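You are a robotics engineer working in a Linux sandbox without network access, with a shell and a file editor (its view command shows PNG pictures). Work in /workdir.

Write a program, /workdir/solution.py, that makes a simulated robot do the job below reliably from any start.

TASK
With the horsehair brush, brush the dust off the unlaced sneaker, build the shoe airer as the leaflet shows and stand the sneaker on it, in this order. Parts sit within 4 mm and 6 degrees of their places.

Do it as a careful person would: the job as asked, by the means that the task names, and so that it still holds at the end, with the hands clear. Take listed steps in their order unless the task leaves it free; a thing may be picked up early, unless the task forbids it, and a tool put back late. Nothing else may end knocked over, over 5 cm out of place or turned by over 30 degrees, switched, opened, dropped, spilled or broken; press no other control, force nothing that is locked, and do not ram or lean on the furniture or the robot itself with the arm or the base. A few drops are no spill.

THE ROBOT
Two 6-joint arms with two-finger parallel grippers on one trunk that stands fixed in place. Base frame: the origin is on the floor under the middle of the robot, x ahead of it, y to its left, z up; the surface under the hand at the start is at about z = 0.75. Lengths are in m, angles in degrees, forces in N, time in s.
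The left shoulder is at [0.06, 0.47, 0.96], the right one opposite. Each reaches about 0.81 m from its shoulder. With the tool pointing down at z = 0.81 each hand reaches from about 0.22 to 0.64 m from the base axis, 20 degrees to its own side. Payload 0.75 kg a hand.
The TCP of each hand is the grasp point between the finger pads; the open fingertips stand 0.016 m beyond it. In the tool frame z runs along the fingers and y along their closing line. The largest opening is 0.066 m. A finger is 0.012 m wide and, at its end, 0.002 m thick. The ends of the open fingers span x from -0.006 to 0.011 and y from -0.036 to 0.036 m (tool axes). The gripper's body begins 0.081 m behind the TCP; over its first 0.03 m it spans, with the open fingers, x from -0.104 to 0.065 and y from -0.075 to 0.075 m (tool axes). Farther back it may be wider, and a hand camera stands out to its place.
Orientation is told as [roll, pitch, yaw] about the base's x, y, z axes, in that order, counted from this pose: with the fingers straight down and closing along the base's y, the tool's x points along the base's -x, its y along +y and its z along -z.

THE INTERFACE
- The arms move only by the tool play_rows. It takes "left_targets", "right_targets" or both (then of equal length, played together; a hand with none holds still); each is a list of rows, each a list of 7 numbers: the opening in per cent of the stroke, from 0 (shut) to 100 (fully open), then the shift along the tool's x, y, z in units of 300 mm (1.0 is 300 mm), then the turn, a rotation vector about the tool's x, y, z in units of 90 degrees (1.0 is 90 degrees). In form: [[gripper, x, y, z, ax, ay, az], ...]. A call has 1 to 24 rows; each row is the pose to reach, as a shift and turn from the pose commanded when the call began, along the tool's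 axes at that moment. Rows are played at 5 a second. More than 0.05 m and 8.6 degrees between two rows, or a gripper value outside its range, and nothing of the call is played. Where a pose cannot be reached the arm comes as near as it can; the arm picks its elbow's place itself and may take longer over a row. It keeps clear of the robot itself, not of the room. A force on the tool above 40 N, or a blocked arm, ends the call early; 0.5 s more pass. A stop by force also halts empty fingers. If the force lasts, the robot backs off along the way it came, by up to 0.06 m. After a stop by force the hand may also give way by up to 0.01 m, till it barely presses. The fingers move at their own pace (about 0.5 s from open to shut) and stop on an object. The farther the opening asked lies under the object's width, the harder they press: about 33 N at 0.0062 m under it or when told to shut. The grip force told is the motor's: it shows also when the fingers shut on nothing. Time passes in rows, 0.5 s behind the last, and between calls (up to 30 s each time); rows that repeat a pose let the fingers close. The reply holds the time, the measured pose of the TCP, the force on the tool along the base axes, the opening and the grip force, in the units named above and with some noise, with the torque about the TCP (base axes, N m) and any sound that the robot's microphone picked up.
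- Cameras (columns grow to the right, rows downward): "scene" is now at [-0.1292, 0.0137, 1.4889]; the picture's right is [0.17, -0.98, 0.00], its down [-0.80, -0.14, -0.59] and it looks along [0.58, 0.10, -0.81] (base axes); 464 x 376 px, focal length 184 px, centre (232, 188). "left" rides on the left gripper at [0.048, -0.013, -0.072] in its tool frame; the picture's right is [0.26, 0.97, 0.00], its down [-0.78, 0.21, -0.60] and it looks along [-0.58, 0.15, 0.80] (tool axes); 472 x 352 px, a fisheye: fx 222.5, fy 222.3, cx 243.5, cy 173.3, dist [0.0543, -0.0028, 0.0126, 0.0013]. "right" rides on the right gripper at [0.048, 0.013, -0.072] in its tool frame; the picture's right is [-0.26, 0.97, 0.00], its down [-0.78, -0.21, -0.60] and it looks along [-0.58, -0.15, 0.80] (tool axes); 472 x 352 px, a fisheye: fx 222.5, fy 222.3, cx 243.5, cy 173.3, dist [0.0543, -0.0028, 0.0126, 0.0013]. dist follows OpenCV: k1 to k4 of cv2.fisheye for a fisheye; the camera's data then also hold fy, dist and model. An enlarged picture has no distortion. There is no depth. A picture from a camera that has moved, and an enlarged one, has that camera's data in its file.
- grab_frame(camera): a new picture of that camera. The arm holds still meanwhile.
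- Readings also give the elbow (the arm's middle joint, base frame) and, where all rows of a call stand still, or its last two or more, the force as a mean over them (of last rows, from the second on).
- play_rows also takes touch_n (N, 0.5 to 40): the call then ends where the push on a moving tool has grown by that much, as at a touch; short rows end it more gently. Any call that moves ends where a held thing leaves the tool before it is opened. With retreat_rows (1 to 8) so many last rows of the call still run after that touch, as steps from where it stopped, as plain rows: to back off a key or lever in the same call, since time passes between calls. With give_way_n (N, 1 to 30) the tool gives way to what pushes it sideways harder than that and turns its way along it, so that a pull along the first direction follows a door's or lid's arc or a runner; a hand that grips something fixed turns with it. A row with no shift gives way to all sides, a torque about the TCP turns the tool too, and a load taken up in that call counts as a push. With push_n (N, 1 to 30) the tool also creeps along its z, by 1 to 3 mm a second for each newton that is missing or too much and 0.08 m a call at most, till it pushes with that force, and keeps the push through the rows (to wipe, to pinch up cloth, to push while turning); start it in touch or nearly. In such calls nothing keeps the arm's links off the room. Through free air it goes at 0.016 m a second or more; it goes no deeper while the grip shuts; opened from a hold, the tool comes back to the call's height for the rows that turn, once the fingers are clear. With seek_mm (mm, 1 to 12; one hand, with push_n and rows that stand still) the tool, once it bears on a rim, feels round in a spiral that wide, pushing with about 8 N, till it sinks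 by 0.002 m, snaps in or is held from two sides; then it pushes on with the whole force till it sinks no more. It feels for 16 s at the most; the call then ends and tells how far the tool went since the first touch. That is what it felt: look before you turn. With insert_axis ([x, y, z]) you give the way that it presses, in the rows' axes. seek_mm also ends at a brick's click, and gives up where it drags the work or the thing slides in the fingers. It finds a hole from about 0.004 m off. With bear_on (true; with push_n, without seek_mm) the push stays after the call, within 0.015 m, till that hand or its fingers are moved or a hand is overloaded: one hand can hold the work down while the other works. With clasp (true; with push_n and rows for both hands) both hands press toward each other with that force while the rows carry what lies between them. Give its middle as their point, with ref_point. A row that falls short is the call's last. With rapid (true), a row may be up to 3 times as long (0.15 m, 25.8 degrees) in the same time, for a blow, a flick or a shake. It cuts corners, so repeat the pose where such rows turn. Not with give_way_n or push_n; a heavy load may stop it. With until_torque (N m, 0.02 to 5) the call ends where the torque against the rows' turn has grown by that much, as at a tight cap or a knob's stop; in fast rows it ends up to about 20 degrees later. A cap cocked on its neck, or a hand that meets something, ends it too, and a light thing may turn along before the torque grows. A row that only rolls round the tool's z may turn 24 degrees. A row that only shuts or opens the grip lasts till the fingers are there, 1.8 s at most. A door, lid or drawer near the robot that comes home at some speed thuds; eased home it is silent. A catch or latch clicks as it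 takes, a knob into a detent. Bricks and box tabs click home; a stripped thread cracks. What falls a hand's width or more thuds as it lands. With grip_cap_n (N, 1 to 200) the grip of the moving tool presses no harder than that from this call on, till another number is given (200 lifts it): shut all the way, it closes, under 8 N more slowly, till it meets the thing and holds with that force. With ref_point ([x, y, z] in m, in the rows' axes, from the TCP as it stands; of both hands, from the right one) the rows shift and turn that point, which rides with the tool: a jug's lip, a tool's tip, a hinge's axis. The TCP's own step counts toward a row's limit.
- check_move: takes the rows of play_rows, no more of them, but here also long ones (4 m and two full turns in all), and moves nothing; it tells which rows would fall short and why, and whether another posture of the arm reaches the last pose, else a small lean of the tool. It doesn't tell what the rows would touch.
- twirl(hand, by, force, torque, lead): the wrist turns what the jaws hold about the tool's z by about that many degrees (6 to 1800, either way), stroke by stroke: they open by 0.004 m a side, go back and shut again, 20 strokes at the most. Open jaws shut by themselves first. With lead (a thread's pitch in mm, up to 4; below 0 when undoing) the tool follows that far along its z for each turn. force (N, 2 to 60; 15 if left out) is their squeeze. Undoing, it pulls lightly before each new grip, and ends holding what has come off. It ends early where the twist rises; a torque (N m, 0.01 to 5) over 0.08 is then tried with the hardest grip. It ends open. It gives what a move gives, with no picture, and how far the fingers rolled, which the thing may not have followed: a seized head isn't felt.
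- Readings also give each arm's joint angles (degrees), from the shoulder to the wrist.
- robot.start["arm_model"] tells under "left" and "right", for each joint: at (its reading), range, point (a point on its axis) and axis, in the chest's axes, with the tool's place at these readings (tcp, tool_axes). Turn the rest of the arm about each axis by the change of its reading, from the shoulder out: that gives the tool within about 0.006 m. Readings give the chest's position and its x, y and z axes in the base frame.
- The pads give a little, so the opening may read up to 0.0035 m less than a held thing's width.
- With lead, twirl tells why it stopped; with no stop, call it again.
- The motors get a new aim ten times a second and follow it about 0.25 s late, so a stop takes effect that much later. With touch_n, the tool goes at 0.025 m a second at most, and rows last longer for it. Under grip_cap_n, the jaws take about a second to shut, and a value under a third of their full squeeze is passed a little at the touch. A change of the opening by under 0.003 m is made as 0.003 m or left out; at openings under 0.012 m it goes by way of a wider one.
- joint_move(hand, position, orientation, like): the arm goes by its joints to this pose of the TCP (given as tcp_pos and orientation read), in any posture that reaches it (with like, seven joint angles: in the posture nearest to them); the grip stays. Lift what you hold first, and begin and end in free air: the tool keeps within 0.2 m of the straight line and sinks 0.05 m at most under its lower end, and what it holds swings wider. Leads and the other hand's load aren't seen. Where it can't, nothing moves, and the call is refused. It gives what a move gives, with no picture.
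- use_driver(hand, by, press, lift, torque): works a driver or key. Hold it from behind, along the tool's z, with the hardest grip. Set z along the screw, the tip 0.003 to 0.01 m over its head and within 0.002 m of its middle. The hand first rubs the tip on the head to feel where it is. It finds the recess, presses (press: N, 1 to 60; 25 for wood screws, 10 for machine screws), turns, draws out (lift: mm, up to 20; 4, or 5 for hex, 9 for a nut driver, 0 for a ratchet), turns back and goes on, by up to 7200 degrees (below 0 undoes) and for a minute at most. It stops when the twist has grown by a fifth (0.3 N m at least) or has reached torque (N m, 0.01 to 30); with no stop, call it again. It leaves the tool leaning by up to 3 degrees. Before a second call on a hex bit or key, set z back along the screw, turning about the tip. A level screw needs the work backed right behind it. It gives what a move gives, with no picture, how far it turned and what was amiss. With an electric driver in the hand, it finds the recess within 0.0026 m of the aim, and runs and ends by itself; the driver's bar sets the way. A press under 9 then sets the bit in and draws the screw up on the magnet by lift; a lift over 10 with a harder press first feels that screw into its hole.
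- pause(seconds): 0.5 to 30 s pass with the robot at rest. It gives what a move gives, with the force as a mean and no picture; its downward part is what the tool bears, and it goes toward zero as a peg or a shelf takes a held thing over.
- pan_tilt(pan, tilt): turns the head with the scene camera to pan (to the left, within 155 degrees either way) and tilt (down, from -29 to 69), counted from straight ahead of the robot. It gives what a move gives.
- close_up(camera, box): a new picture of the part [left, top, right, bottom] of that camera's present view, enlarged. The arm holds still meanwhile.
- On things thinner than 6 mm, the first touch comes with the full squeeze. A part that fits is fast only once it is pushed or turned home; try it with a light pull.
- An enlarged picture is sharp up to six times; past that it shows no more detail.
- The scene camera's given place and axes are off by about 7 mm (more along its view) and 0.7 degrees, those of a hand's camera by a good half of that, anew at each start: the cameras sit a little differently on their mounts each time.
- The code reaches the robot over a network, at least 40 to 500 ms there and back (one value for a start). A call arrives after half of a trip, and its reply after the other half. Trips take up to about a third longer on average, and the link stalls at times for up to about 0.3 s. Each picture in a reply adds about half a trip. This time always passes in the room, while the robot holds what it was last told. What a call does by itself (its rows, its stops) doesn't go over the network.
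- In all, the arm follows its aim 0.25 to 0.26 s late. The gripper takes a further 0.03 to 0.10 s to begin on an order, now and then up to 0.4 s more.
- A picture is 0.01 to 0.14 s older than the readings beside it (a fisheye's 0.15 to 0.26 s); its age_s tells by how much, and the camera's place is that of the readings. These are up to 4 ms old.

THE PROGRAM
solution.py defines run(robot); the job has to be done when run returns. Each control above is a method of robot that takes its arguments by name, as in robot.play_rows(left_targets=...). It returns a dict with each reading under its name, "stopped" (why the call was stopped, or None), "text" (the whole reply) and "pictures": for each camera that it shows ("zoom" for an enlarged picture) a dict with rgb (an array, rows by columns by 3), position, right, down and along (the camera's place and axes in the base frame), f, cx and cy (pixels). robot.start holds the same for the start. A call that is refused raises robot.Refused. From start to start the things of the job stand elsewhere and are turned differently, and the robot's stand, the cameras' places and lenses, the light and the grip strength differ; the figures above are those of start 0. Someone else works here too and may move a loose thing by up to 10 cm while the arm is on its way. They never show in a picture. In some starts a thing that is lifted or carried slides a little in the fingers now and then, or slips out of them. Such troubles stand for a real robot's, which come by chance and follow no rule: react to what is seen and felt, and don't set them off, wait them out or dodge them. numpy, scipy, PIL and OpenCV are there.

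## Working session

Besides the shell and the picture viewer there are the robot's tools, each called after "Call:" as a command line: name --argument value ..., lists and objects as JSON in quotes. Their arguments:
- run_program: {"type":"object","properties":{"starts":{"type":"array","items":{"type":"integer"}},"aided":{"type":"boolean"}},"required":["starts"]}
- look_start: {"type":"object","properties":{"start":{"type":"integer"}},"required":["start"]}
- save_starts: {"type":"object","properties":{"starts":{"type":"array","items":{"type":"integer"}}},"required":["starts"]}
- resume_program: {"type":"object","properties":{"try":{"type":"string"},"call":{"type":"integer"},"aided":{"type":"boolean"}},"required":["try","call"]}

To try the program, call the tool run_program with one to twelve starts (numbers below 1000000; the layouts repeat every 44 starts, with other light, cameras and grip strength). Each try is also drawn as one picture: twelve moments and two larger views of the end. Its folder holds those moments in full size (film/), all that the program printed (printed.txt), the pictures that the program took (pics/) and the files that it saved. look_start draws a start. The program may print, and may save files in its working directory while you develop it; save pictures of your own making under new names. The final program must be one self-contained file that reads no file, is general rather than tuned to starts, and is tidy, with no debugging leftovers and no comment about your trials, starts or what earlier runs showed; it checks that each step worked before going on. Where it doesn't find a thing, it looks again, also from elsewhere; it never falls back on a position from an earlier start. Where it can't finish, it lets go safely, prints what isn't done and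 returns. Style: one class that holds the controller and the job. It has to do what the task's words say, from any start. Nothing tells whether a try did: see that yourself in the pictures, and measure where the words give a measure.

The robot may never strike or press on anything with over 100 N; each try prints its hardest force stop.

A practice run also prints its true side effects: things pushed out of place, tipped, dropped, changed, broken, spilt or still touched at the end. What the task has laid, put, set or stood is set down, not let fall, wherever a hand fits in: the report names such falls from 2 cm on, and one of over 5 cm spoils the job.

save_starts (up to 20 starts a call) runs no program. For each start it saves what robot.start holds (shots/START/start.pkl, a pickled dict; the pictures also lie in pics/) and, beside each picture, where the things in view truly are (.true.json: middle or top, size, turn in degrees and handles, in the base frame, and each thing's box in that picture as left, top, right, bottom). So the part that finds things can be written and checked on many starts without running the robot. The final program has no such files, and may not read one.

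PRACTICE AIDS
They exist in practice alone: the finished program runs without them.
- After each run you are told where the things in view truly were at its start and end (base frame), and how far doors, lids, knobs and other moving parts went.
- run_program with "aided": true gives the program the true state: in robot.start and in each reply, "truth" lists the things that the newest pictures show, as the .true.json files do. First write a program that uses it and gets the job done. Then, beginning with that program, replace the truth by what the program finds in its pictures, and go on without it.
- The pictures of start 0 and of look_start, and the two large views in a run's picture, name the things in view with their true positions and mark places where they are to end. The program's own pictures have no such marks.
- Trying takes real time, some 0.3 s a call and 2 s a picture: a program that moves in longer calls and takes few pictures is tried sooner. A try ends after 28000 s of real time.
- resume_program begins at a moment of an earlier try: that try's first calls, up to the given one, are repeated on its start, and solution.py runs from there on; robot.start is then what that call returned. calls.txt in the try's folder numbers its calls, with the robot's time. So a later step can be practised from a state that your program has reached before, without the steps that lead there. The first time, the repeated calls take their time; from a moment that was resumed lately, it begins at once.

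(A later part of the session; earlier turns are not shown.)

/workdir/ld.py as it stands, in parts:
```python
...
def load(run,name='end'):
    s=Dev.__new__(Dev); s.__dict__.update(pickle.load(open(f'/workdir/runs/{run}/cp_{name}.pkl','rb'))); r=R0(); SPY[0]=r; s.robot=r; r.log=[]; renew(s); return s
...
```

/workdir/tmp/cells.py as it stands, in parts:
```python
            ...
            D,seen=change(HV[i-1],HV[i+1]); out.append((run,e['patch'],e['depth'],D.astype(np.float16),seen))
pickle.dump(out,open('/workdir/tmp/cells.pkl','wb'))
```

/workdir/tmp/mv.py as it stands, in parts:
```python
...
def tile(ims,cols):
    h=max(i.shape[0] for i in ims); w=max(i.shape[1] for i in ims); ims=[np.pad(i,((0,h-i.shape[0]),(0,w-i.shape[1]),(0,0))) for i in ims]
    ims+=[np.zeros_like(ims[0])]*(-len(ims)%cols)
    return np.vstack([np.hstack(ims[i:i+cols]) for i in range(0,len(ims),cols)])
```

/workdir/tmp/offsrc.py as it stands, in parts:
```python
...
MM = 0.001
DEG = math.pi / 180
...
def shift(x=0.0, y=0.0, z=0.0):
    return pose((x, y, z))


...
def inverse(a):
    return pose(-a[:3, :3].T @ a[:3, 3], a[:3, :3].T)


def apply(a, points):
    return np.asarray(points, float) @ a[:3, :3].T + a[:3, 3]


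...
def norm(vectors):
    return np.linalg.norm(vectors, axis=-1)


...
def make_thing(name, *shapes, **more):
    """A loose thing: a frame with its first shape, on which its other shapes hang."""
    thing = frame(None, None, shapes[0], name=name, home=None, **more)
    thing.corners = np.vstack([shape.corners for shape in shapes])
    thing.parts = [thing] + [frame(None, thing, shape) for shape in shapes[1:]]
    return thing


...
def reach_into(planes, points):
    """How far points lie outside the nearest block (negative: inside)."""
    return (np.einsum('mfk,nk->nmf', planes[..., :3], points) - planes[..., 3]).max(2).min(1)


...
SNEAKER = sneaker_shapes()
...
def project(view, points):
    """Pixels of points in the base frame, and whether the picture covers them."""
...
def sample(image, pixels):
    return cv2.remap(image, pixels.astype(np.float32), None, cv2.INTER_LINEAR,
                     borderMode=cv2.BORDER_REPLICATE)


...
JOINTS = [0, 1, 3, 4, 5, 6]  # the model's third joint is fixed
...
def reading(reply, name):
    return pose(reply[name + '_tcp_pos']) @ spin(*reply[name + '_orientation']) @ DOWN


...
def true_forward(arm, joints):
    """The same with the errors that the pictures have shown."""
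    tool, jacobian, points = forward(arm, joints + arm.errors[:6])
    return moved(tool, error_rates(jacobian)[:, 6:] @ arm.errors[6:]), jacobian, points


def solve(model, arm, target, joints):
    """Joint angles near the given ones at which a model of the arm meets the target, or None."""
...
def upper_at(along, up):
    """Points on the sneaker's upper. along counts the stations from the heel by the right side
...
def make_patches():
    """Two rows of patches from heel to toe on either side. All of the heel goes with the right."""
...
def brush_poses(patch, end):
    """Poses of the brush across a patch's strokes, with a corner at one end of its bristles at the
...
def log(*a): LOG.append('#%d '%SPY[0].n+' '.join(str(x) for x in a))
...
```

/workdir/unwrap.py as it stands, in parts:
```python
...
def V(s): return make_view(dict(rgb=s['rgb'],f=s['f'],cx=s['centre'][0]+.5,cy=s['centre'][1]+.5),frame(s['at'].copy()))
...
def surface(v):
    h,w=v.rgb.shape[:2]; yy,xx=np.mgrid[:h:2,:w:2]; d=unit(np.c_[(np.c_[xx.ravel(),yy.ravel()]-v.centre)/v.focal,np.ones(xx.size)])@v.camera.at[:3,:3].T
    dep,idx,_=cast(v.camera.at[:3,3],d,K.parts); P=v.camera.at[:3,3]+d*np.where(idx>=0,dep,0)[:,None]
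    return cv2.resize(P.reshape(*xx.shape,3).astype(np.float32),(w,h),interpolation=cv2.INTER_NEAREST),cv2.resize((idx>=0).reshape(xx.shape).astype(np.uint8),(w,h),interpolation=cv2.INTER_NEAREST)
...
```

```bash
cd /workdir; ./py tmp/cells.py 029_start229 029_start231 029_start223 && cat > tmp/cells3.py <<'E'
from unwrap import *
out=pickle.load(open('/workdir/tmp/cells.pkl','rb')); rows=[]
rng=np.random.default_rng(1)
ps=make_patches()
U,Vv=np.meshgrid(np.linspace(-1.5,24.5,364),np.linspace(3,-0.0,60)); X=upper_at(U,Vv)
for run in sorted({o[0] for o in out}):
    im=np.zeros((300,1820,3),np.float32); sn=np.zeros((300,1820))
    cols={}
    for r,p,d,D,seen in out:
        if r!=run: continue
        D=cv2.GaussianBlur(D.astype(np.float32),(0,0),2); w=np.clip((D-.006)/.02,0,1)*seen; sn+=seen
        c=cols.setdefault(p,cv2.cvtColor(np.uint8([[[(p*67)%180,255,255]]]),cv2.COLOR_HSV2BGR)[0,0])
        im+=w[...,None]*c*.7
    im[sn==0]=60
    im=np.clip(im,0,255).astype(np.uint8)
    for u in range(-1,25): x=int((u+1.5)*70); im[::4,x]=255; cv2.putText(im,str(u),(x+2,12),0,.4,(255,255,255),1)
    for k,p in enumerate(ps):
        c=[np.unravel_index((norm(X-q)+1e-4*abs(U-11.5)).argmin(),U.shape) for q in (p.points[0],p.points[13])]
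        cv2.rectangle(im,(int(c[0][1]*5),int(c[0][0]*5)),(int(c[1][1]*5),int(c[1][0]*5)),(255,255,255),1); cv2.putText(im,str(k),(int(c[0][1]*5),int(c[0][0]*5)),0,.5,(255,255,255),1)
    im[[100,200],::4]=255; rows.append(im)
tile(rows,1)
E
./py tmp/cells3.py
```

```text
(no output)
```

View /workdir/tmp/a.png

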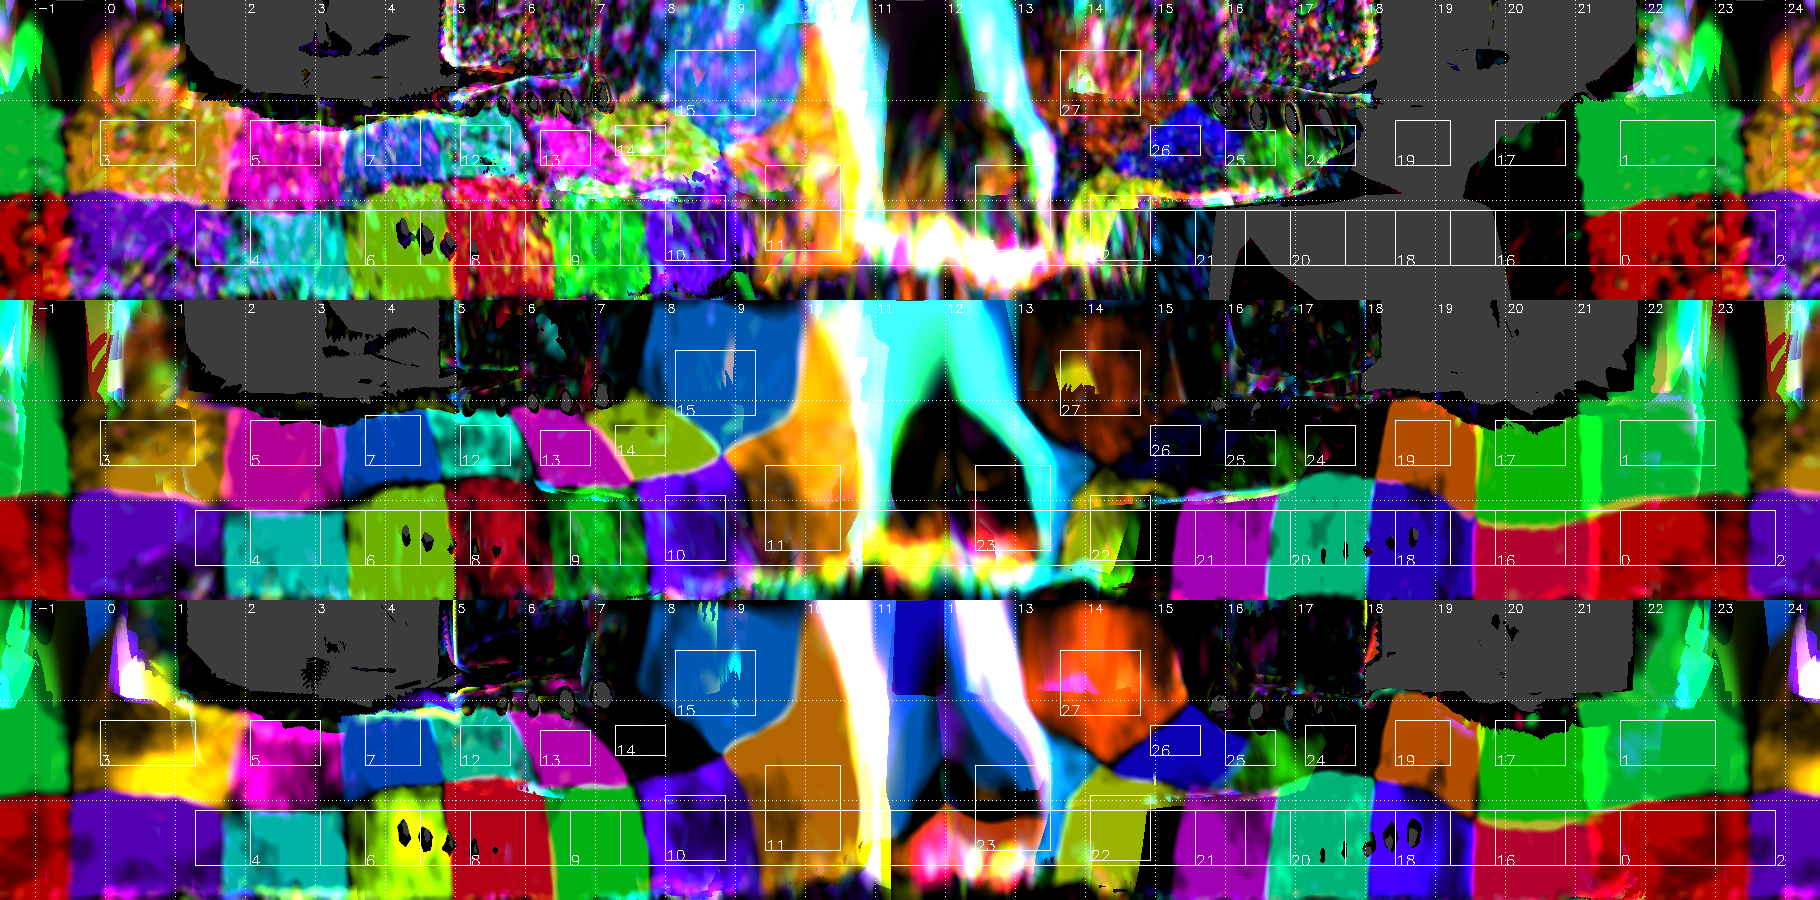

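```bash
cd /workdir; cat > tmp/bp.py <<'E'
from ld import *
ps=make_patches(); K=make_thing('s',*SNEAKER)
U,Vv=np.meshgrid(np.linspace(-1.5,24.5,364),np.linspace(3,-0.0,60)); X=upper_at(U,Vv)
def uv(q):
    i=np.unravel_index(norm(X-q).argmin(),U.shape); return np.array([U[i],Vv[i]])
g=np.array(list(itertools.product(np.linspace(-51.5,51.5,36),np.linspace(-17.5,17.5,13),[0])))*MM
planes=np.vstack([sh.planes for sh in SNEAKER[:4]])
def first(p,b,k):
    pts=apply(shift(*p.points[k])@b,g); n=p.axes[:,2]
    for h in np.arange(25,-5,-1)*MM:
        d=reach_into(planes,pts+h*n)
        if d.min()<0: return round(h/MM),uv(pts[d.argmin()]+h*n)
    return -5,uv(p.points[k])
if __name__=='__main__':
  for run in sys.argv[1:]:
    HV=pickle.load(open(f'/workdir/runs/{run}/hv.pkl','rb')); done=set()
    G={int(l.split()[2]):l.split('gain')[1].split('holds')[0] for l in open(f'/workdir/runs/{run}/dev.txt') if 'CLEAN' in l}
    for e in HV:
        if e['kind']=='rub' and e['patch'] not in done and e['patch'] in (10,11,12,13,14,15,22,23,24,25,26,27):
            done.add(e['patch']); p=ps[e['patch']]; b=e['brush']; end=np.sign(inverse(e['g'])[0,3])
            lab=[l for l,c in zip(itertools.product((-23, 23), (19, 11, 4), (0, -30, 30)),brush_poses(p,end)) if abs(c.at-b).max()<1e-6]
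            print(run[-3:],e['patch'],lab,'far end up' if (b[:3,0]*-end)@p.axes[:,1]>0 else 'far end down',*[first(p,b,k) for k in (0,1,4,5)],G.get(e['patch']))
E
./py tmp/bp.py 029_start229 029_start231 029_start223 | sed 's/array//g'
```

```text
229 10 [(23, 19, 0)] far end down (0, ([8.03, 0.36])) (0, ([8.89, 0.51])) (-1, ([8.03, 1.02])) (0, ([8.89, 0.86]))  0.030 [17. 14. -0.] [62 62 62] 
229 11 [(23, 19, 0)] far end down (0, ([9.46, 0.46])) (-1, ([10.53,  0.66])) (-1, ([9.46, 1.32])) (-1, ([10.53,  1.12]))  0.030 [13. 16.  0.] [47 46 46] 
229 12 [(23, 19, 0)] far end down (0, ([5.09, 1.32])) (-1, ([5.81, 1.42])) (-1, ([5.09, 1.73])) (0, ([5.81, 1.63]))  0.031 [17. 14. -0.] [58 58 58] 
229 13 [(-23, 19, 0)] far end down (0, ([6.24, 1.32])) (-1, ([6.95, 1.42])) (-1, ([6.24, 1.68])) (0, ([6.95, 1.63]))  0.057 [57.] [62] 
229 14 [(-23, 19, 0)] far end down (0, ([7.31, 1.42])) (-1, ([8.03, 1.47])) (-1, ([7.31, 1.73])) (0, ([8.03, 1.68]))  0.033 [33.] [64] 
229 15 [(23, 19, 0)] far end down (0, ([8.17, 1.83])) (-1, ([9.32, 2.03])) (-1, ([8.31, 1.98])) (-1, ([9.32, 2.39]))  0.051 [51.] [64] 
229 22 [(-23, 19, 0)] far end down (-1, ([14.11,  0.36])) (-1, ([14.97,  0.51])) (-1, ([14.11,  0.86])) (-1, ([14.97,  0.86]))  0.023 [23.] [9] 
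229 23 [(23, 19, 0)] far end down (-1, ([12.47,  0.46])) (-1, ([13.54,  0.66])) (-1, ([12.47,  1.32])) (0, ([13.54,  1.12]))  -0.003 [-1.  3.  0. -5.] [30 30 27 27] 
229 24 [(-23, 11, 0)] far end down (0, ([16.98,  1.12])) (0, ([17.91,  1.42])) (0, ([17.19,  1.73])) (-1, ([17.91,  1.63]))  0.000 [3. 4. 0. 1.] [3 2 3 4] 
229 25 [(23, 19, 0)] far end down (-2, ([16.05,  1.32])) (0, ([16.76,  1.37])) (1, ([16.05,  1.68])) (-1, ([16.76,  1.63]))  0.016 [4. 2. 5. 4.] [38 39 37 36] 
229 26 [(23, 19, 0)] far end down (-1, ([14.97,  1.42])) (0, ([15.69,  1.47])) (0, ([14.97,  1.73])) (-1, ([15.69,  1.68]))  0.009 [9. 0.] [62 62] 
229 27 [(23, 19, 0)] far end down (-1, ([13.68,  1.83])) (-1, ([14.83,  2.03])) (-1, ([13.68,  2.49])) (-1, ([14.76,  2.03]))  0.021 [13.  4.  4.] [64 64 64] 
231 10 [(23, 19, 0)] far end down (0, ([8.03, 0.36])) (0, ([8.89, 0.51])) (-1, ([8.03, 1.02])) (0, ([8.89, 0.86]))  0.027 [12. 16. -1.] [63 63 63] 
231 11 [(23, 19, 0)] far end down (0, ([9.46, 0.46])) (-1, ([10.53,  0.66])) (-1, ([9.46, 1.32])) (-1, ([10.53,  1.12]))  0.025 [25.] [47] 
231 12 [(-23, 19, 0)] far end down (0, ([5.09, 1.32])) (-1, ([5.81, 1.42])) (-1, ([5.09, 1.73])) (0, ([5.81, 1.63]))  0.028 [28.] [58] 
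231 13 [(-23, 19, 0)] far end down (0, ([6.24, 1.32])) (-1, ([6.95, 1.42])) (-1, ([6.24, 1.68])) (0, ([6.95, 1.63]))  0.044 [44.] [61] 
231 14 [(-23, 19, 0)] far end down (0, ([7.31, 1.42])) (-1, ([8.03, 1.47])) (-1, ([7.31, 1.73])) (0, ([8.03, 1.68]))  -0.003 [ 0. -0. -1. -2.] [63 63 63 63] 
231 15 [(-23, 19, 0)] far end down (0, ([8.17, 1.83])) (-1, ([9.32, 2.03])) (-1, ([8.31, 1.98])) (-1, ([9.32, 2.39]))  0.037 [37.] [64] 
231 22 [(23, 19, 0)] far end down (-1, ([14.11,  0.36])) (-1, ([14.97,  0.51])) (-1, ([14.11,  0.86])) (-1, ([14.97,  0.86]))  0.034 [34.] [42] 
231 23 [(23, 19, 0)] far end down (-1, ([12.47,  0.46])) (-1, ([13.54,  0.66])) (-1, ([12.47,  1.32])) (0, ([13.54,  1.12]))  -0.005 [-2. -0.  0. -3.] [16 18 17 16] 
231 24 [(23, 19, 0)] far end down (-1, ([17.19,  1.32])) (0, ([17.91,  1.42])) (0, ([17.19,  1.73])) (-1, ([17.91,  1.63]))  0.001 [ 8. -5. -4.  2.] [ 7 12 13 15] 
231 25 [(23, 19, 0)] far end down (-2, ([16.05,  1.32])) (0, ([16.76,  1.37])) (1, ([16.05,  1.68])) (-1, ([16.76,  1.63]))  0.020 [ 8. 12. -0.] [43 44 45] 
231 26 [(23, 19, 0)] far end down (-1, ([14.97,  1.42])) (0, ([15.69,  1.47])) (0, ([14.97,  1.73])) (-1, ([15.69,  1.68]))  0.035 [35.] [62] 
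231 27 [(23, 19, 0)] far end down (-1, ([13.68,  1.83])) (-1, ([14.83,  2.03])) (-1, ([13.68,  2.49])) (-1, ([14.76,  2.03]))  0.041 [18. 23.] [64 64] 
223 10 [(23, 19, 0)] far end down (0, ([8.03, 0.36])) (0, ([8.89, 0.51])) (-1, ([8.03, 1.02])) (0, ([8.89, 0.86]))  0.036 [18. 18.  0.] [62 62 63] 
223 11 [(23, 19, 0)] far end down (0, ([9.46, 0.46])) (-1, ([10.53,  0.66])) (-1, ([9.46, 1.32])) (-1, ([10.53,  1.12]))  0.030 [13. 17. -0.] [49 51 51] 
223 12 [(23, 19, 0)] far end down (0, ([5.09, 1.32])) (-1, ([5.81, 1.42])) (-1, ([5.09, 1.73])) (0, ([5.81, 1.63]))  0.030 [30.] [58] 
223 13 [(-23, 19, 0)] far end down (0, ([6.24, 1.32])) (-1, ([6.95, 1.42])) (-1, ([6.24, 1.68])) (0, ([6.95, 1.63]))  0.041 [12.  6. 11. 13.] [54 55 56 56] 
223 14 [(-23, 19, 0)] far end down (0, ([7.31, 1.42])) (-1, ([8.03, 1.47])) (-1, ([7.31, 1.73])) (0, ([8.03, 1.68]))  0.027 [27.] [63] 
223 15 [(23, 19, 0)] far end down (0, ([8.17, 1.83])) (-1, ([9.32, 2.03])) (-1, ([8.31, 1.98])) (-1, ([9.32, 2.39]))  0.045 [45.] [64] 
223 22 [(-23, 19, 0)] far end down (-1, ([14.11,  0.36])) (-1, ([14.97,  0.51])) (-1, ([14.11,  0.86])) (-1, ([14.97,  0.86]))  0.025 [ 4. 21.] [7 6] 
223 23 [(-23, 19, 0)] far end down (-1, ([12.47,  0.46])) (-1, ([13.54,  0.66])) (-1, ([12.47,  1.32])) (0, ([13.54,  1.12]))  0.008 [-1.  7.  1.  1.] [34 32 39 36] 
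223 24 [(23, 19, 0)] far end down (-1, ([17.19,  1.32])) (0, ([17.91,  1.42])) (0, ([17.19,  1.73])) (-1, ([17.91,  1.63]))  0.000 [ 3. -2. -0.  2.] [2 2 3 3] 
223 25 [(-23, 19, 0)] far end down (-2, ([16.05,  1.32])) (0, ([16.76,  1.37])) (1, ([16.05,  1.68])) (-1, ([16.76,  1.63]))  0.018 [ 3. 15.  0.] [43 39 40] 
223 26 [(-23, 19, 0)] far end down (-1, ([14.97,  1.42])) (0, ([15.69,  1.47])) (0, ([14.97,  1.73])) (-1, ([15.69,  1.68]))  0.034 [ 8.  9. 15.  1.] [63 63 63 63] 
223 27 [(-23, 19, 0)] far end down (-1, ([13.68,  1.83])) (-1, ([14.83,  2.03])) (-1, ([13.68,  2.49])) (-1, ([14.76,  2.03]))  0.021 [18.  4.] [64 64] 
```

```bash
cd /workdir; cat > tmp/hu.py <<'E'
from unwrap import *
ims=[]
for a in sys.argv[1:]:
    run,k,w=a.split(':'); HV=pickle.load(open(f'/workdir/runs/{run}/hv.pkl','rb')); e=[h for h in HV if h['kind']=='hue' and h['patch']==int(k)][int(w)]
    v=V(e); P,m=surface(v); c=np.log(cv2.GaussianBlur(v.rgb,(0,0),1.5)+1); D=c[...,2]-c[...,0]; ok=(m>0)&(v.rgb.mean(2)>80); D-=np.median(D[ok])
    im=cv2.applyColorMap(np.clip(128+D*1800,0,255).astype(np.uint8),cv2.COLORMAP_JET); src=v.rgb[:,:,::-1].astype(np.uint8); im[~ok]=src[~ok]
    cv2.putText(im,a[9:],(3,14),0,.5,(255,255,255),1); ims.append(im)
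tile(ims,4)
E
./py tmp/hu.py 029_start231:10:0 029_start231:14:0 029_start231:14:-1 029_start231:15:-1 029_start229:10:0 029_start229:14:0 029_start229:15:-1 029_start229:21:-1 029_start229:22:0 029_start229:27:-1 029_start231:22:0 029_start231:27:-1
```

```text
(no output)
```

View /workdir/tmp/a.png

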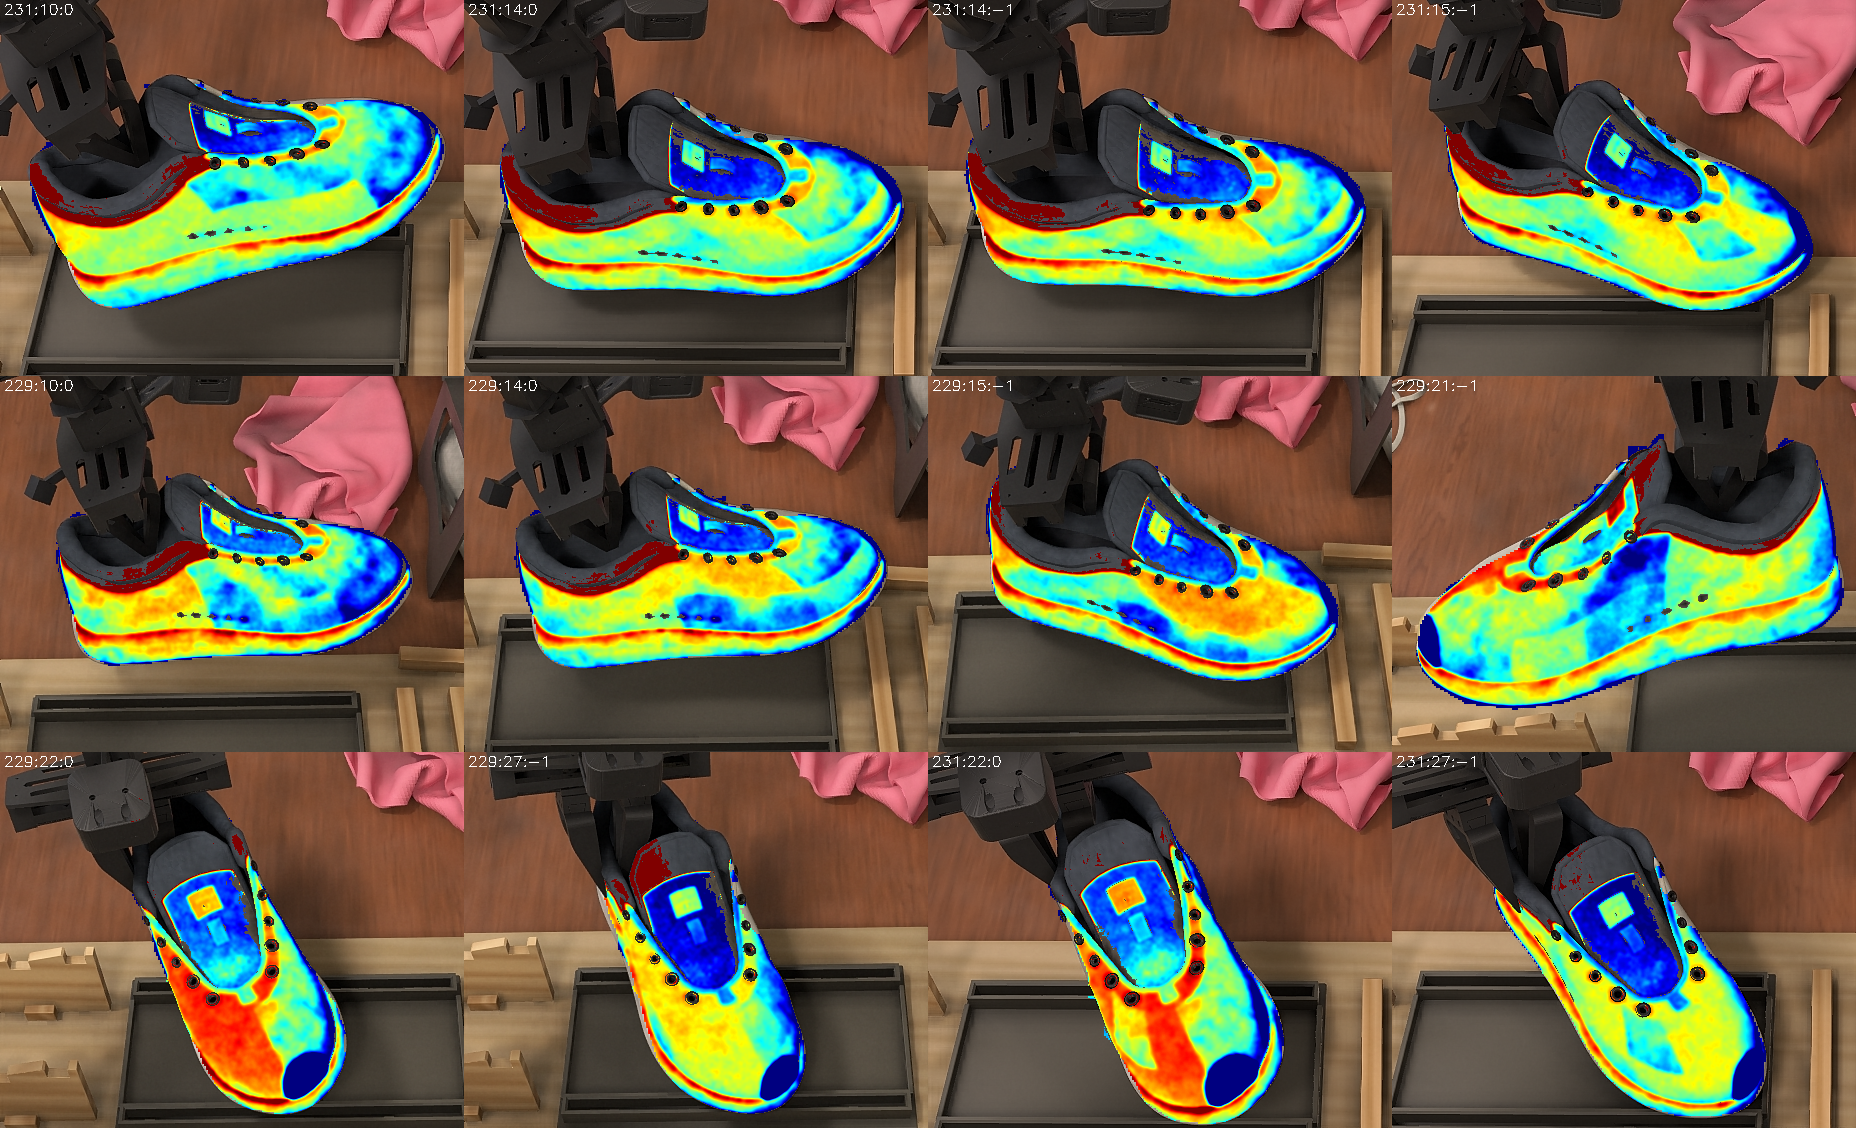

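```bash
cd /workdir; cat > tmp/mr.py <<'E'
from bp import *
for run in sys.argv[1:]:
    HV=pickle.load(open(f'/workdir/runs/{run}/hv.pkl','rb')); LG=pickle.load(open(f'/workdir/runs/{run}/log.pkl','rb')); s=load(run,'end'); L,R=s.arms
    G={int(l.split()[2]):l.split('[')[1].split(']')[0].split() for l in open(f'/workdir/runs/{run}/dev.txt') if 'CLEAN' in l}; cnt={}
    for e in HV:
        if e['kind']!='rub' or 'n2' not in e: continue
        p=ps[e['patch']]; R.errors=e['errors']; j=cnt[e['patch']]=cnt.get(e['patch'],-1)+1; best=None
        l0=reading(LG[e['n']+1][2],'left'); f0=np.array(LG[e['n']+1][2]['left_force'])
        for n in range(e['n']+1,e['n2']):
            r=LG[n][2]
            if 'right_tcp_pos' not in r: continue
            q=solve(forward,R,reading(r,'right'),np.array(r['right_joint angles'])[JOINTS]*DEG)
            B=true_forward(R,q)[0]@e['hold']@e['g']; c=apply(inverse(e['world'])@B@inverse(e['brush']),(0,0,0))
            loc=(c-p.points.mean(0))@p.axes/MM
            if best is None or loc[2]<best[0][2]:
                l=reading(r,'left'); dl=(apply(l@inverse(l0),apply(e['world'],c))-apply(e['world'],c))@e['world'][:3,:3]@p.axes/MM
                best=loc,dl,np.array(r['right_force'])@e['world'][:3,:3]@p.axes,(np.array(r['left_force'])-f0)@e['world'][:3,:3]@p.axes,len(LG[n][1]['right_targets'])
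        print(run[-3:],'%2d %2d'%(e['patch'],e['depth']*1000),'at',best[0].round(),'left gives',best[1].round(),'F',best[2].round(),'FL',best[3].round(),best[4],'gain',G.get(e['patch'],['']*9)[j])
E
./py tmp/mr.py 029_start229 029_start231
```

```text
229  0  9 at [-1. -3. -8.] left gives [ 0.  1. -5.] F [ 7. -1.  7.] FL [ 2.  0. -2.] 24 gain 29.
229  1  9 at [-3. -3. -4.] left gives [-2.  1. -5.] F [10.  1.  3.] FL [ 3.  2. -5.] 24 gain 56.
229  2  9 at [-1. -4. -9.] left gives [ 2.  1. -7.] F [ 5. -1.  6.] FL [-2. -0. -1.] 24 gain 38.
229  3  9 at [ 1. -0. -5.] left gives [ 0.  2. -4.] F [ 8. -2.  7.] FL [-1. -1. -2.] 24 gain 21.
229  4  9 at [-1.  0. -7.] left gives [-1.  1. -4.] F [8. 1. 5.] FL [-2. -1. -1.] 24 gain 31.
229  5  9 at [ -1.  -2. -10.] left gives [-1.  4. -8.] F [ 8. -1.  8.] FL [-1.  1. -2.] 24 gain 40.
229  6  9 at [ 0. -0. -8.] left gives [-1.  1. -8.] F [-10.  -0.  -6.] FL [-1. -1. -2.] 24 gain 41.
229  7  9 at [-6. -3. -7.] left gives [-2.  2. -4.] F [ 9. -1.  3.] FL [-2.  1. -1.] 24 gain 40.
229  8  9 at [-6. -0. -9.] left gives [ 0.  1. -5.] F [-8. -5. -4.] FL [-1.  1. -1.] 24 gain 20.
229  9  9 at [ 5. -2. -9.] left gives [ 1.  3. -7.] F [ 6. -0.  5.] FL [-0.  0. -1.] 24 gain 23.
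229 10  9 at [ 8. -4. -9.] left gives [  1.   4. -10.] F [-6. -1. -6.] FL [-0.  1. -2.] 24 gain 17.
229 10 11 at [  9.  -2. -13.] left gives [  2.   6. -15.] F [-5. -1. -6.] FL [ 0.  0. -2.] 24 gain 14.
229 10 13 at [  3.  -4. -13.] left gives [  4.   6. -14.] F [-6. -1. -6.] FL [ 0. -1. -0.] 24 gain -0.
229 11  9 at [ -0.  -3. -10.] left gives [ 1.  5. -6.] F [ 7. -3.  8.] FL [ 3.  2. -2.] 24 gain 13.
229 11 11 at [ 1. -5. -9.] left gives [-0.  3. -6.] F [ 6. -3.  7.] FL [-0. -0. -0.] 24 gain 16.
229 11 13 at [  4.  -5. -11.] left gives [ 2.  4. -7.] F [-7. -1. -6.] FL [ 0. -2.  0.] 24 gain 0.
229 12  9 at [ 11. -12.  -8.] left gives [-1.  1. -5.] F [-9. -6. -4.] FL [-1.  1.  0.] 24 gain 17.
229 12 11 at [ 10. -11.  -7.] left gives [-1.  1. -5.] F [-9. -5. -4.] FL [1. 1. 0.] 24 gain 14.
229 12 13 at [ -2. -13. -11.] left gives [-2.  2. -6.] F [-9. -5. -4.] FL [ 1.  1. -2.] 24 gain -0.
229 13  9 at [ 1. -5. -8.] left gives [ 0. 10. -7.] F [ 2. -7.  6.] FL [-1.  1. -1.] 24 gain 57.
229 14  9 at [-1.  2. -5.] left gives [-2. 12. -8.] F [ 5. -6.  6.] FL [-3. -0. -4.] 24 gain 33.
229 15  9 at [-0. -0. -6.] left gives [-2.  4. -2.] F [ 9. -4.  3.] FL [-1.  0. -2.] 24 gain 51.
229 16  9 at [10. -9. -9.] left gives [-0.  1. -4.] F [-13.  -1.  -4.] FL [ 3.  2. -1.] 24 gain 47.
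229 17  9 at [ 5. -6. -7.] left gives [-0.  3. -7.] F [-12.   0.  -2.] FL [-1. -1. -1.] 24 gain 54.
229 18  9 at [ 9. -3. -5.] left gives [-0.  1. -3.] F [-11.   2.  -7.] FL [-2.  0. -0.] 24 gain 24.
229 19  9 at [-12.  -7.  -5.] left gives [-2.  2. -4.] F [7. 2. 4.] FL [-1.  1. -1.] 24 gain 42.
229 20  9 at [-14.   1.  -6.] left gives [-1.  1. -4.] F [10. -2.  3.] FL [-2.  0. -0.] 24 gain 33.
229 21  9 at [ 8. -6. -6.] left gives [-1.  2. -3.] F [-13.   1.  -4.] FL [ 3.  1. -1.] 24 gain 36.
229 22  9 at [ 6. -4. -8.] left gives [ 2.  3. -6.] F [ 6.  0. -5.] FL [-0. -0. -5.] 24 gain 23.
229 23  9 at [ -0.  -2. -10.] left gives [ 6.  1. -4.] F [ 1. -7.  4.] FL [ 0. -1. -1.] 24 gain -1.
229 23 11 at [  1.  -3. -10.] left gives [ 2.  2. -4.] F [ 1. -4.  4.] FL [-1. -0. -2.] 24 gain 3.
229 23 13 at [ -0.  -1. -11.] left gives [ 5.  2. -5.] F [ 0. -6.  7.] FL [-1.  0. -2.] 24 gain 0.
229 23 16 at [  3.  -3. -15.] left gives [ 6.  3. -6.] F [-5.  6. -6.] FL [ 1.  1. -3.] 24 gain -5.
229 24  9 at [12. -9. -7.] left gives [ 5.  1. -6.] F [-9. -2.  9.] FL [-0.  2. -5.] 24 gain 3.
229 24 11 at [ 13. -10.  -8.] left gives [ 7.  1. -7.] F [-8. -3. 11.] FL [ 2. -0. -3.] 24 gain 4.
229 24 13 at [ 14. -11. -11.] left gives [ 10.   0. -10.] F [-9. -2. 10.] FL [ 1.  1. -4.] 24 gain 0.
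229 24 16 at [ 14. -13. -12.] left gives [ 12.   1. -12.] F [-10.  -1.  12.] FL [ 2.  1. -4.] 24 gain 1.
229 25  9 at [ 9. -4. -4.] left gives [ 8.  4. -7.] F [ 7.  3. -0.] FL [ 3.  1. -4.] 24 gain 4.
229 25 11 at [13. -7. -7.] left gives [15.  4. -9.] F [-8. -8. 10.] FL [ 1.  4. -7.] 24 gain 2.
229 25 13 at [ 15. -12.  -9.] left gives [ 7.  4. -6.] F [-7. -7.  8.] FL [ 0.  3. -3.] 24 gain 5.
229 25 16 at [ 14.  -7. -13.] left gives [ 20.   6. -15.] F [-9. -7. 12.] FL [ 3.  2. -8.] 24 gain 4.
229 26  9 at [ 4. -4. -4.] left gives [ 6.  3. -5.] F [ 6.  8. -1.] FL [-4.  6. -5.] 24 gain 9.
229 26 11 at [ 7. -3. -7.] left gives [15.  5. -8.] F [ -9. -11.   8.] FL [ 2.  3. -3.] 24 gain 0.
229 27  9 at [ 6. -2. -9.] left gives [ 13.   2. -10.] F [-7. -8.  6.] FL [ 4. -2. -2.] 24 gain 13.
229 27 11 at [  8.  -5. -12.] left gives [ 14.   2. -11.] F [-7. -8.  7.] FL [ 3.  1. -5.] 24 gain 4.
229 27 13 at [  5.  -4. -15.] left gives [ 16.   2. -12.] F [-7. -8.  7.] FL [ 4.  3. -5.] 24 gain 4.
231  0  9 at [ 234.   10. -120.] left gives [-0.  1. -1.] F [-2.  3.  0.] FL [-2. -2.  0.] 14 gain 26.
231  1  9 at [ 7. -7. -6.] left gives [-1.  1. -4.] F [-11.  -2.  -1.] FL [ 2.  1. -3.] 24 gain 43.
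231  2  9 at [-3. -7. -6.] left gives [ 1.  1. -5.] F [ 7. -2. 11.] FL [-2.  0. -3.] 24 gain 33.
231  3  9 at [-2. -4. -7.] left gives [ 3.  2. -5.] F [ 3. -5. 11.] FL [ 2.  1. -2.] 24 gain 13.
231  3 11 at [-2. -4. -9.] left gives [ 4.  2. -6.] F [-9.  3. -8.] FL [ 1.  1. -2.] 24 gain 16.
231  3 13 at [ -3.  -4. -11.] left gives [ 5.  2. -7.] F [-6.  4. -7.] FL [-0.  1. -3.] 24 gain 1.
231  4  9 at [-3. -7. -8.] left gives [ 2.  1. -6.] F [ 3. -2. 11.] FL [-1.  2. -3.] 24 gain 30.
231  5  9 at [-2. -5. -9.] left gives [ 2.  3. -9.] F [ 2. -1. -8.] FL [-1.  1. -2.] 24 gain 13.
231  5 11 at [ -0.  -6. -10.] left gives [ 3.  4. -9.] F [-3. -2. 12.] FL [ 1. -0. -3.] 24 gain 10.
231  5 13 at [ -1.  -8. -11.] left gives [  3.   4. -10.] F [-3. -2. 12.] FL [ 1.  2. -2.] 24 gain 18.
231  5 16 at [ -2.  -7. -13.] left gives [  3.   4. -11.] F [-3. -2. 11.] FL [-0.  3. -4.] 24 gain 1.
231  6  9 at [-0. -2. -7.] left gives [ 2.  0. -6.] F [ 3. -1. 13.] FL [-1. -1. -1.] 24 gain 19.
231  6 11 at [ -4.   1. -10.] left gives [ 3.  1. -8.] F [-6.  4. -9.] FL [ 1. -0. -5.] 24 gain 8.
231  6 13 at [ -2.   1. -12.] left gives [  3.   1. -11.] F [-6.  5. -8.] FL [-0. -1. -3.] 24 gain 15.
231  6 16 at [ -3.   1. -14.] left gives [  4.   2. -13.] F [-6.  3. -7.] FL [-0. -1. -6.] 24 gain 1.
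231  7  9 at [  4. -13.  -7.] left gives [ 1.  3. -4.] F [-9.  6. -8.] FL [ 0.  1. -2.] 24 gain 54.
231  8  9 at [-10.  -4.  -8.] left gives [ 1.  0. -5.] F [-7. -1. -9.] FL [-0.  0. -0.] 24 gain 63.
231  9  9 at [11. -9. -8.] left gives [ 1.  1. -7.] F [-9. -4. -7.] FL [-0.  0. -1.] 24 gain 53.
231 10  9 at [ 7. -6. -9.] left gives [ 3.  5. -9.] F [ -6.   4. -10.] FL [-1. -0. -1.] 24 gain 12.
231 10 11 at [  3.  -7. -11.] left gives [  5.   5. -10.] F [-6.  3. -9.] FL [-1. -0. -1.] 24 gain 16.
231 10 13 at [ -2.  -5. -10.] left gives [ 5.  5. -9.] F [-9.  3. -8.] FL [ 1.  1. -1.] 24 gain -1.
231 11  9 at [-2. -2. -9.] left gives [-1.  2. -6.] F [ 9. -6. 10.] FL [-4.  0. -1.] 24 gain 25.
231 12  9 at [ -1. -15.  -7.] left gives [-0.  2. -3.] F [-12.  -2.  -8.] FL [ 2.  2. -2.] 24 gain 28.
231 13  9 at [ 3. -9. -6.] left gives [-0.  4. -4.] F [ -8.   1. -11.] FL [1. 1. 1.] 24 gain 44.
231 14  9 at [  6. -11.  -8.] left gives [ 1.  8. -3.] F [-7.  4. -9.] FL [ 2.  3. -1.] 24 gain 0.
231 14 11 at [  5. -14.  -9.] left gives [ 1.  7. -4.] F [-7.  4. -8.] FL [ 0.  1. -0.] 24 gain -0.
231 14 13 at [  4. -13. -11.] left gives [ 0.  7. -5.] F [-8.  3. -8.] FL [-1.  2. -0.] 24 gain -1.
231 14 16 at [  2. -14. -13.] left gives [-0.  8. -5.] F [-7.  2. -9.] FL [-0.  1. -0.] 24 gain -2.
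231 15  9 at [-2. -2. -9.] left gives [-1.  2. -1.] F [ 8. -6.  6.] FL [ 1.  0. -0.] 24 gain 37.
231 16  9 at [  6.  -7. -10.] left gives [ 1.  3. -6.] F [ -7.   8. -11.] FL [ 0.  1. -1.] 24 gain 46.
231 17  9 at [ 3. -5. -7.] left gives [ 1.  4. -7.] F [-10.   1.  -7.] FL [ 6.  1. -2.] 24 gain 48.
231 18  9 at [-0. -5. -7.] left gives [-1.  0. -4.] F [9. 1. 5.] FL [-0.  1. -1.] 24 gain 15.
231 18 11 at [ 9. -9. -5.] left gives [-1. -0. -4.] F [-13.  -4.  -3.] FL [ 1. -0. -0.] 24 gain 15.
231 18 13 at [ 7. -9. -6.] left gives [-1. -1. -4.] F [-12.  -5.  -2.] FL [ 1.  2. -1.] 24 gain -0.
231 19  9 at [ 5. -7. -7.] left gives [-1.  1. -5.] F [-11.  -1. -10.] FL [-3. -1. -1.] 24 gain 38.
231 20  9 at [-6. -3. -8.] left gives [-0.  2. -3.] F [-12.   0. -10.] FL [ 1.  2. -0.] 24 gain 6.
231 20 11 at [-13.   2.  -9.] left gives [-2.  2. -6.] F [11. -3. 10.] FL [ 1.  1. -3.] 24 gain 48.
231 21  9 at [  3. -11.  -6.] left gives [ 1.  1. -1.] F [-14.   7.  -9.] FL [ 2.  1. -1.] 24 gain 28.
231 22  9 at [13. -6. -8.] left gives [ 1.  1. -3.] F [-4. -6.  7.] FL [ 2. -1.  1.] 24 gain 34.
231 23  9 at [ -1.  -7. -10.] left gives [ 2.  1. -1.] F [ 2. -7.  6.] FL [ 3.  0. -1.] 24 gain -2.
231 23 11 at [  6.  -9. -13.] left gives [ 1.  1. -3.] F [ -3.   4. -11.] FL [ 0.  0. -1.] 24 gain -0.
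231 23 13 at [  7.  -8. -14.] left gives [ 2.  0. -2.] F [ -3.   5. -13.] FL [-0.  0. -1.] 24 gain 0.
231 23 16 at [  5.  -9. -18.] left gives [ 2.  2. -5.] F [ -4.   6. -11.] FL [ 0.  2. -1.] 24 gain -3.
231 24  9 at [ 5. -8. -8.] left gives [ 2.  1. -4.] F [ 1. -0.  1.] FL [ 0. -0. -1.] 24 gain 8.
231 24 11 at [  6.  -8. -11.] left gives [ 4.  0. -8.] F [-3. -3.  0.] FL [ 1.  0. -3.] 24 gain -5.
231 24 13 at [  8.  -8. -13.] left gives [ 6.  1. -9.] F [-3. -4.  3.] FL [ 2. -0. -5.] 24 gain -4.
231 24 16 at [  6.  -9. -15.] left gives [  6.  -0. -12.] F [-3. -5.  5.] FL [ 1.  0. -5.] 24 gain 2.
231 25  9 at [14. -9. -8.] left gives [ 2.  3. -5.] F [-3. -9. 11.] FL [ 3. -2.  1.] 24 gain 8.
231 25 11 at [ 14. -11. -11.] left gives [ 3.  3. -6.] F [-3. -8. 11.] FL [ 1.  2. -2.] 24 gain 12.
231 25 13 at [ 15. -11. -11.] left gives [ 3.  3. -6.] F [ -3. -10.  11.] FL [ 1.  2. -2.] 24 gain -0.
231 26  9 at [10. -7. -9.] left gives [ 7. -1. -3.] F [-10.  -7.   8.] FL [ 4. -2. -0.] 24 gain 35.
231 27  9 at [  1.  -3. -10.] left gives [ 0. -0. -1.] F [ 9.  6. -8.] FL [ 0. -0. -0.] 24 gain 18.
231 27 11 at [ 10.  -2. -11.] left gives [ 5. -2. -3.] F [-8. -6.  8.] FL [ 2.  0. -2.] 24 gain 23.
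```

```bash
cd /workdir; cat > tmp/hr.py <<'E'
from unwrap import *
import glob
ps=make_patches()
for f in sorted(glob.glob('/workdir/runs/02[89]*/hv.pkl')):
    HV=[h for h in pickle.load(open(f,'rb')) if h['kind']=='hue']; a=[];b=[]
    for e in HV:
        v=V(e); c=np.log(cv2.GaussianBlur(v.rgb,(0,0),1.5)+1); D=c[...,2]-c[...,0]
        pts=upper_at(np.array([4.,6,7,8.5,14.5,16,17,19]),np.array([1.3,1.3,1.2,1.8,1.8,1.2,1.3,1.3])); eye=v.camera.at[:3,3]
        k=[3,4]+([0,1,2] if eye[1]<-.2 else [5,6,7] if eye[1]>.2 else [])
        a+=list(sample(D,project(v,pts[k][None])[0])[0])
        if eye[0]>.3: b+=list(sample(D,project(v,upper_at(np.array([[12.]]),np.array([[1.2]])))[0])[0])
    if a: print(f[14:26],np.percentile(a,[2,50,98]),np.percentile(b,[2,50,90]) if b else '')
E
./py tmp/hr.py
```

```text
028_start133 [-0.18 -0.09 -0.05] [-0.49 -0.37 -0.36]
028_start179 [-0.22 -0.11 -0.05] 
028_start187 [-0.25 -0.14 -0.07] 
028_start193 [-0.26 -0.16 -0.09] [-0.51 -0.51 -0.5 ]
029_start223 [-0.19 -0.08 -0.02] [-0.42 -0.35 -0.34]
029_start229 [-0.32 -0.19 -0.13] [-0.53 -0.47 -0.46]
029_start231 [-0.28 -0.19 -0.14] [-0.62 -0.49 -0.47]
```

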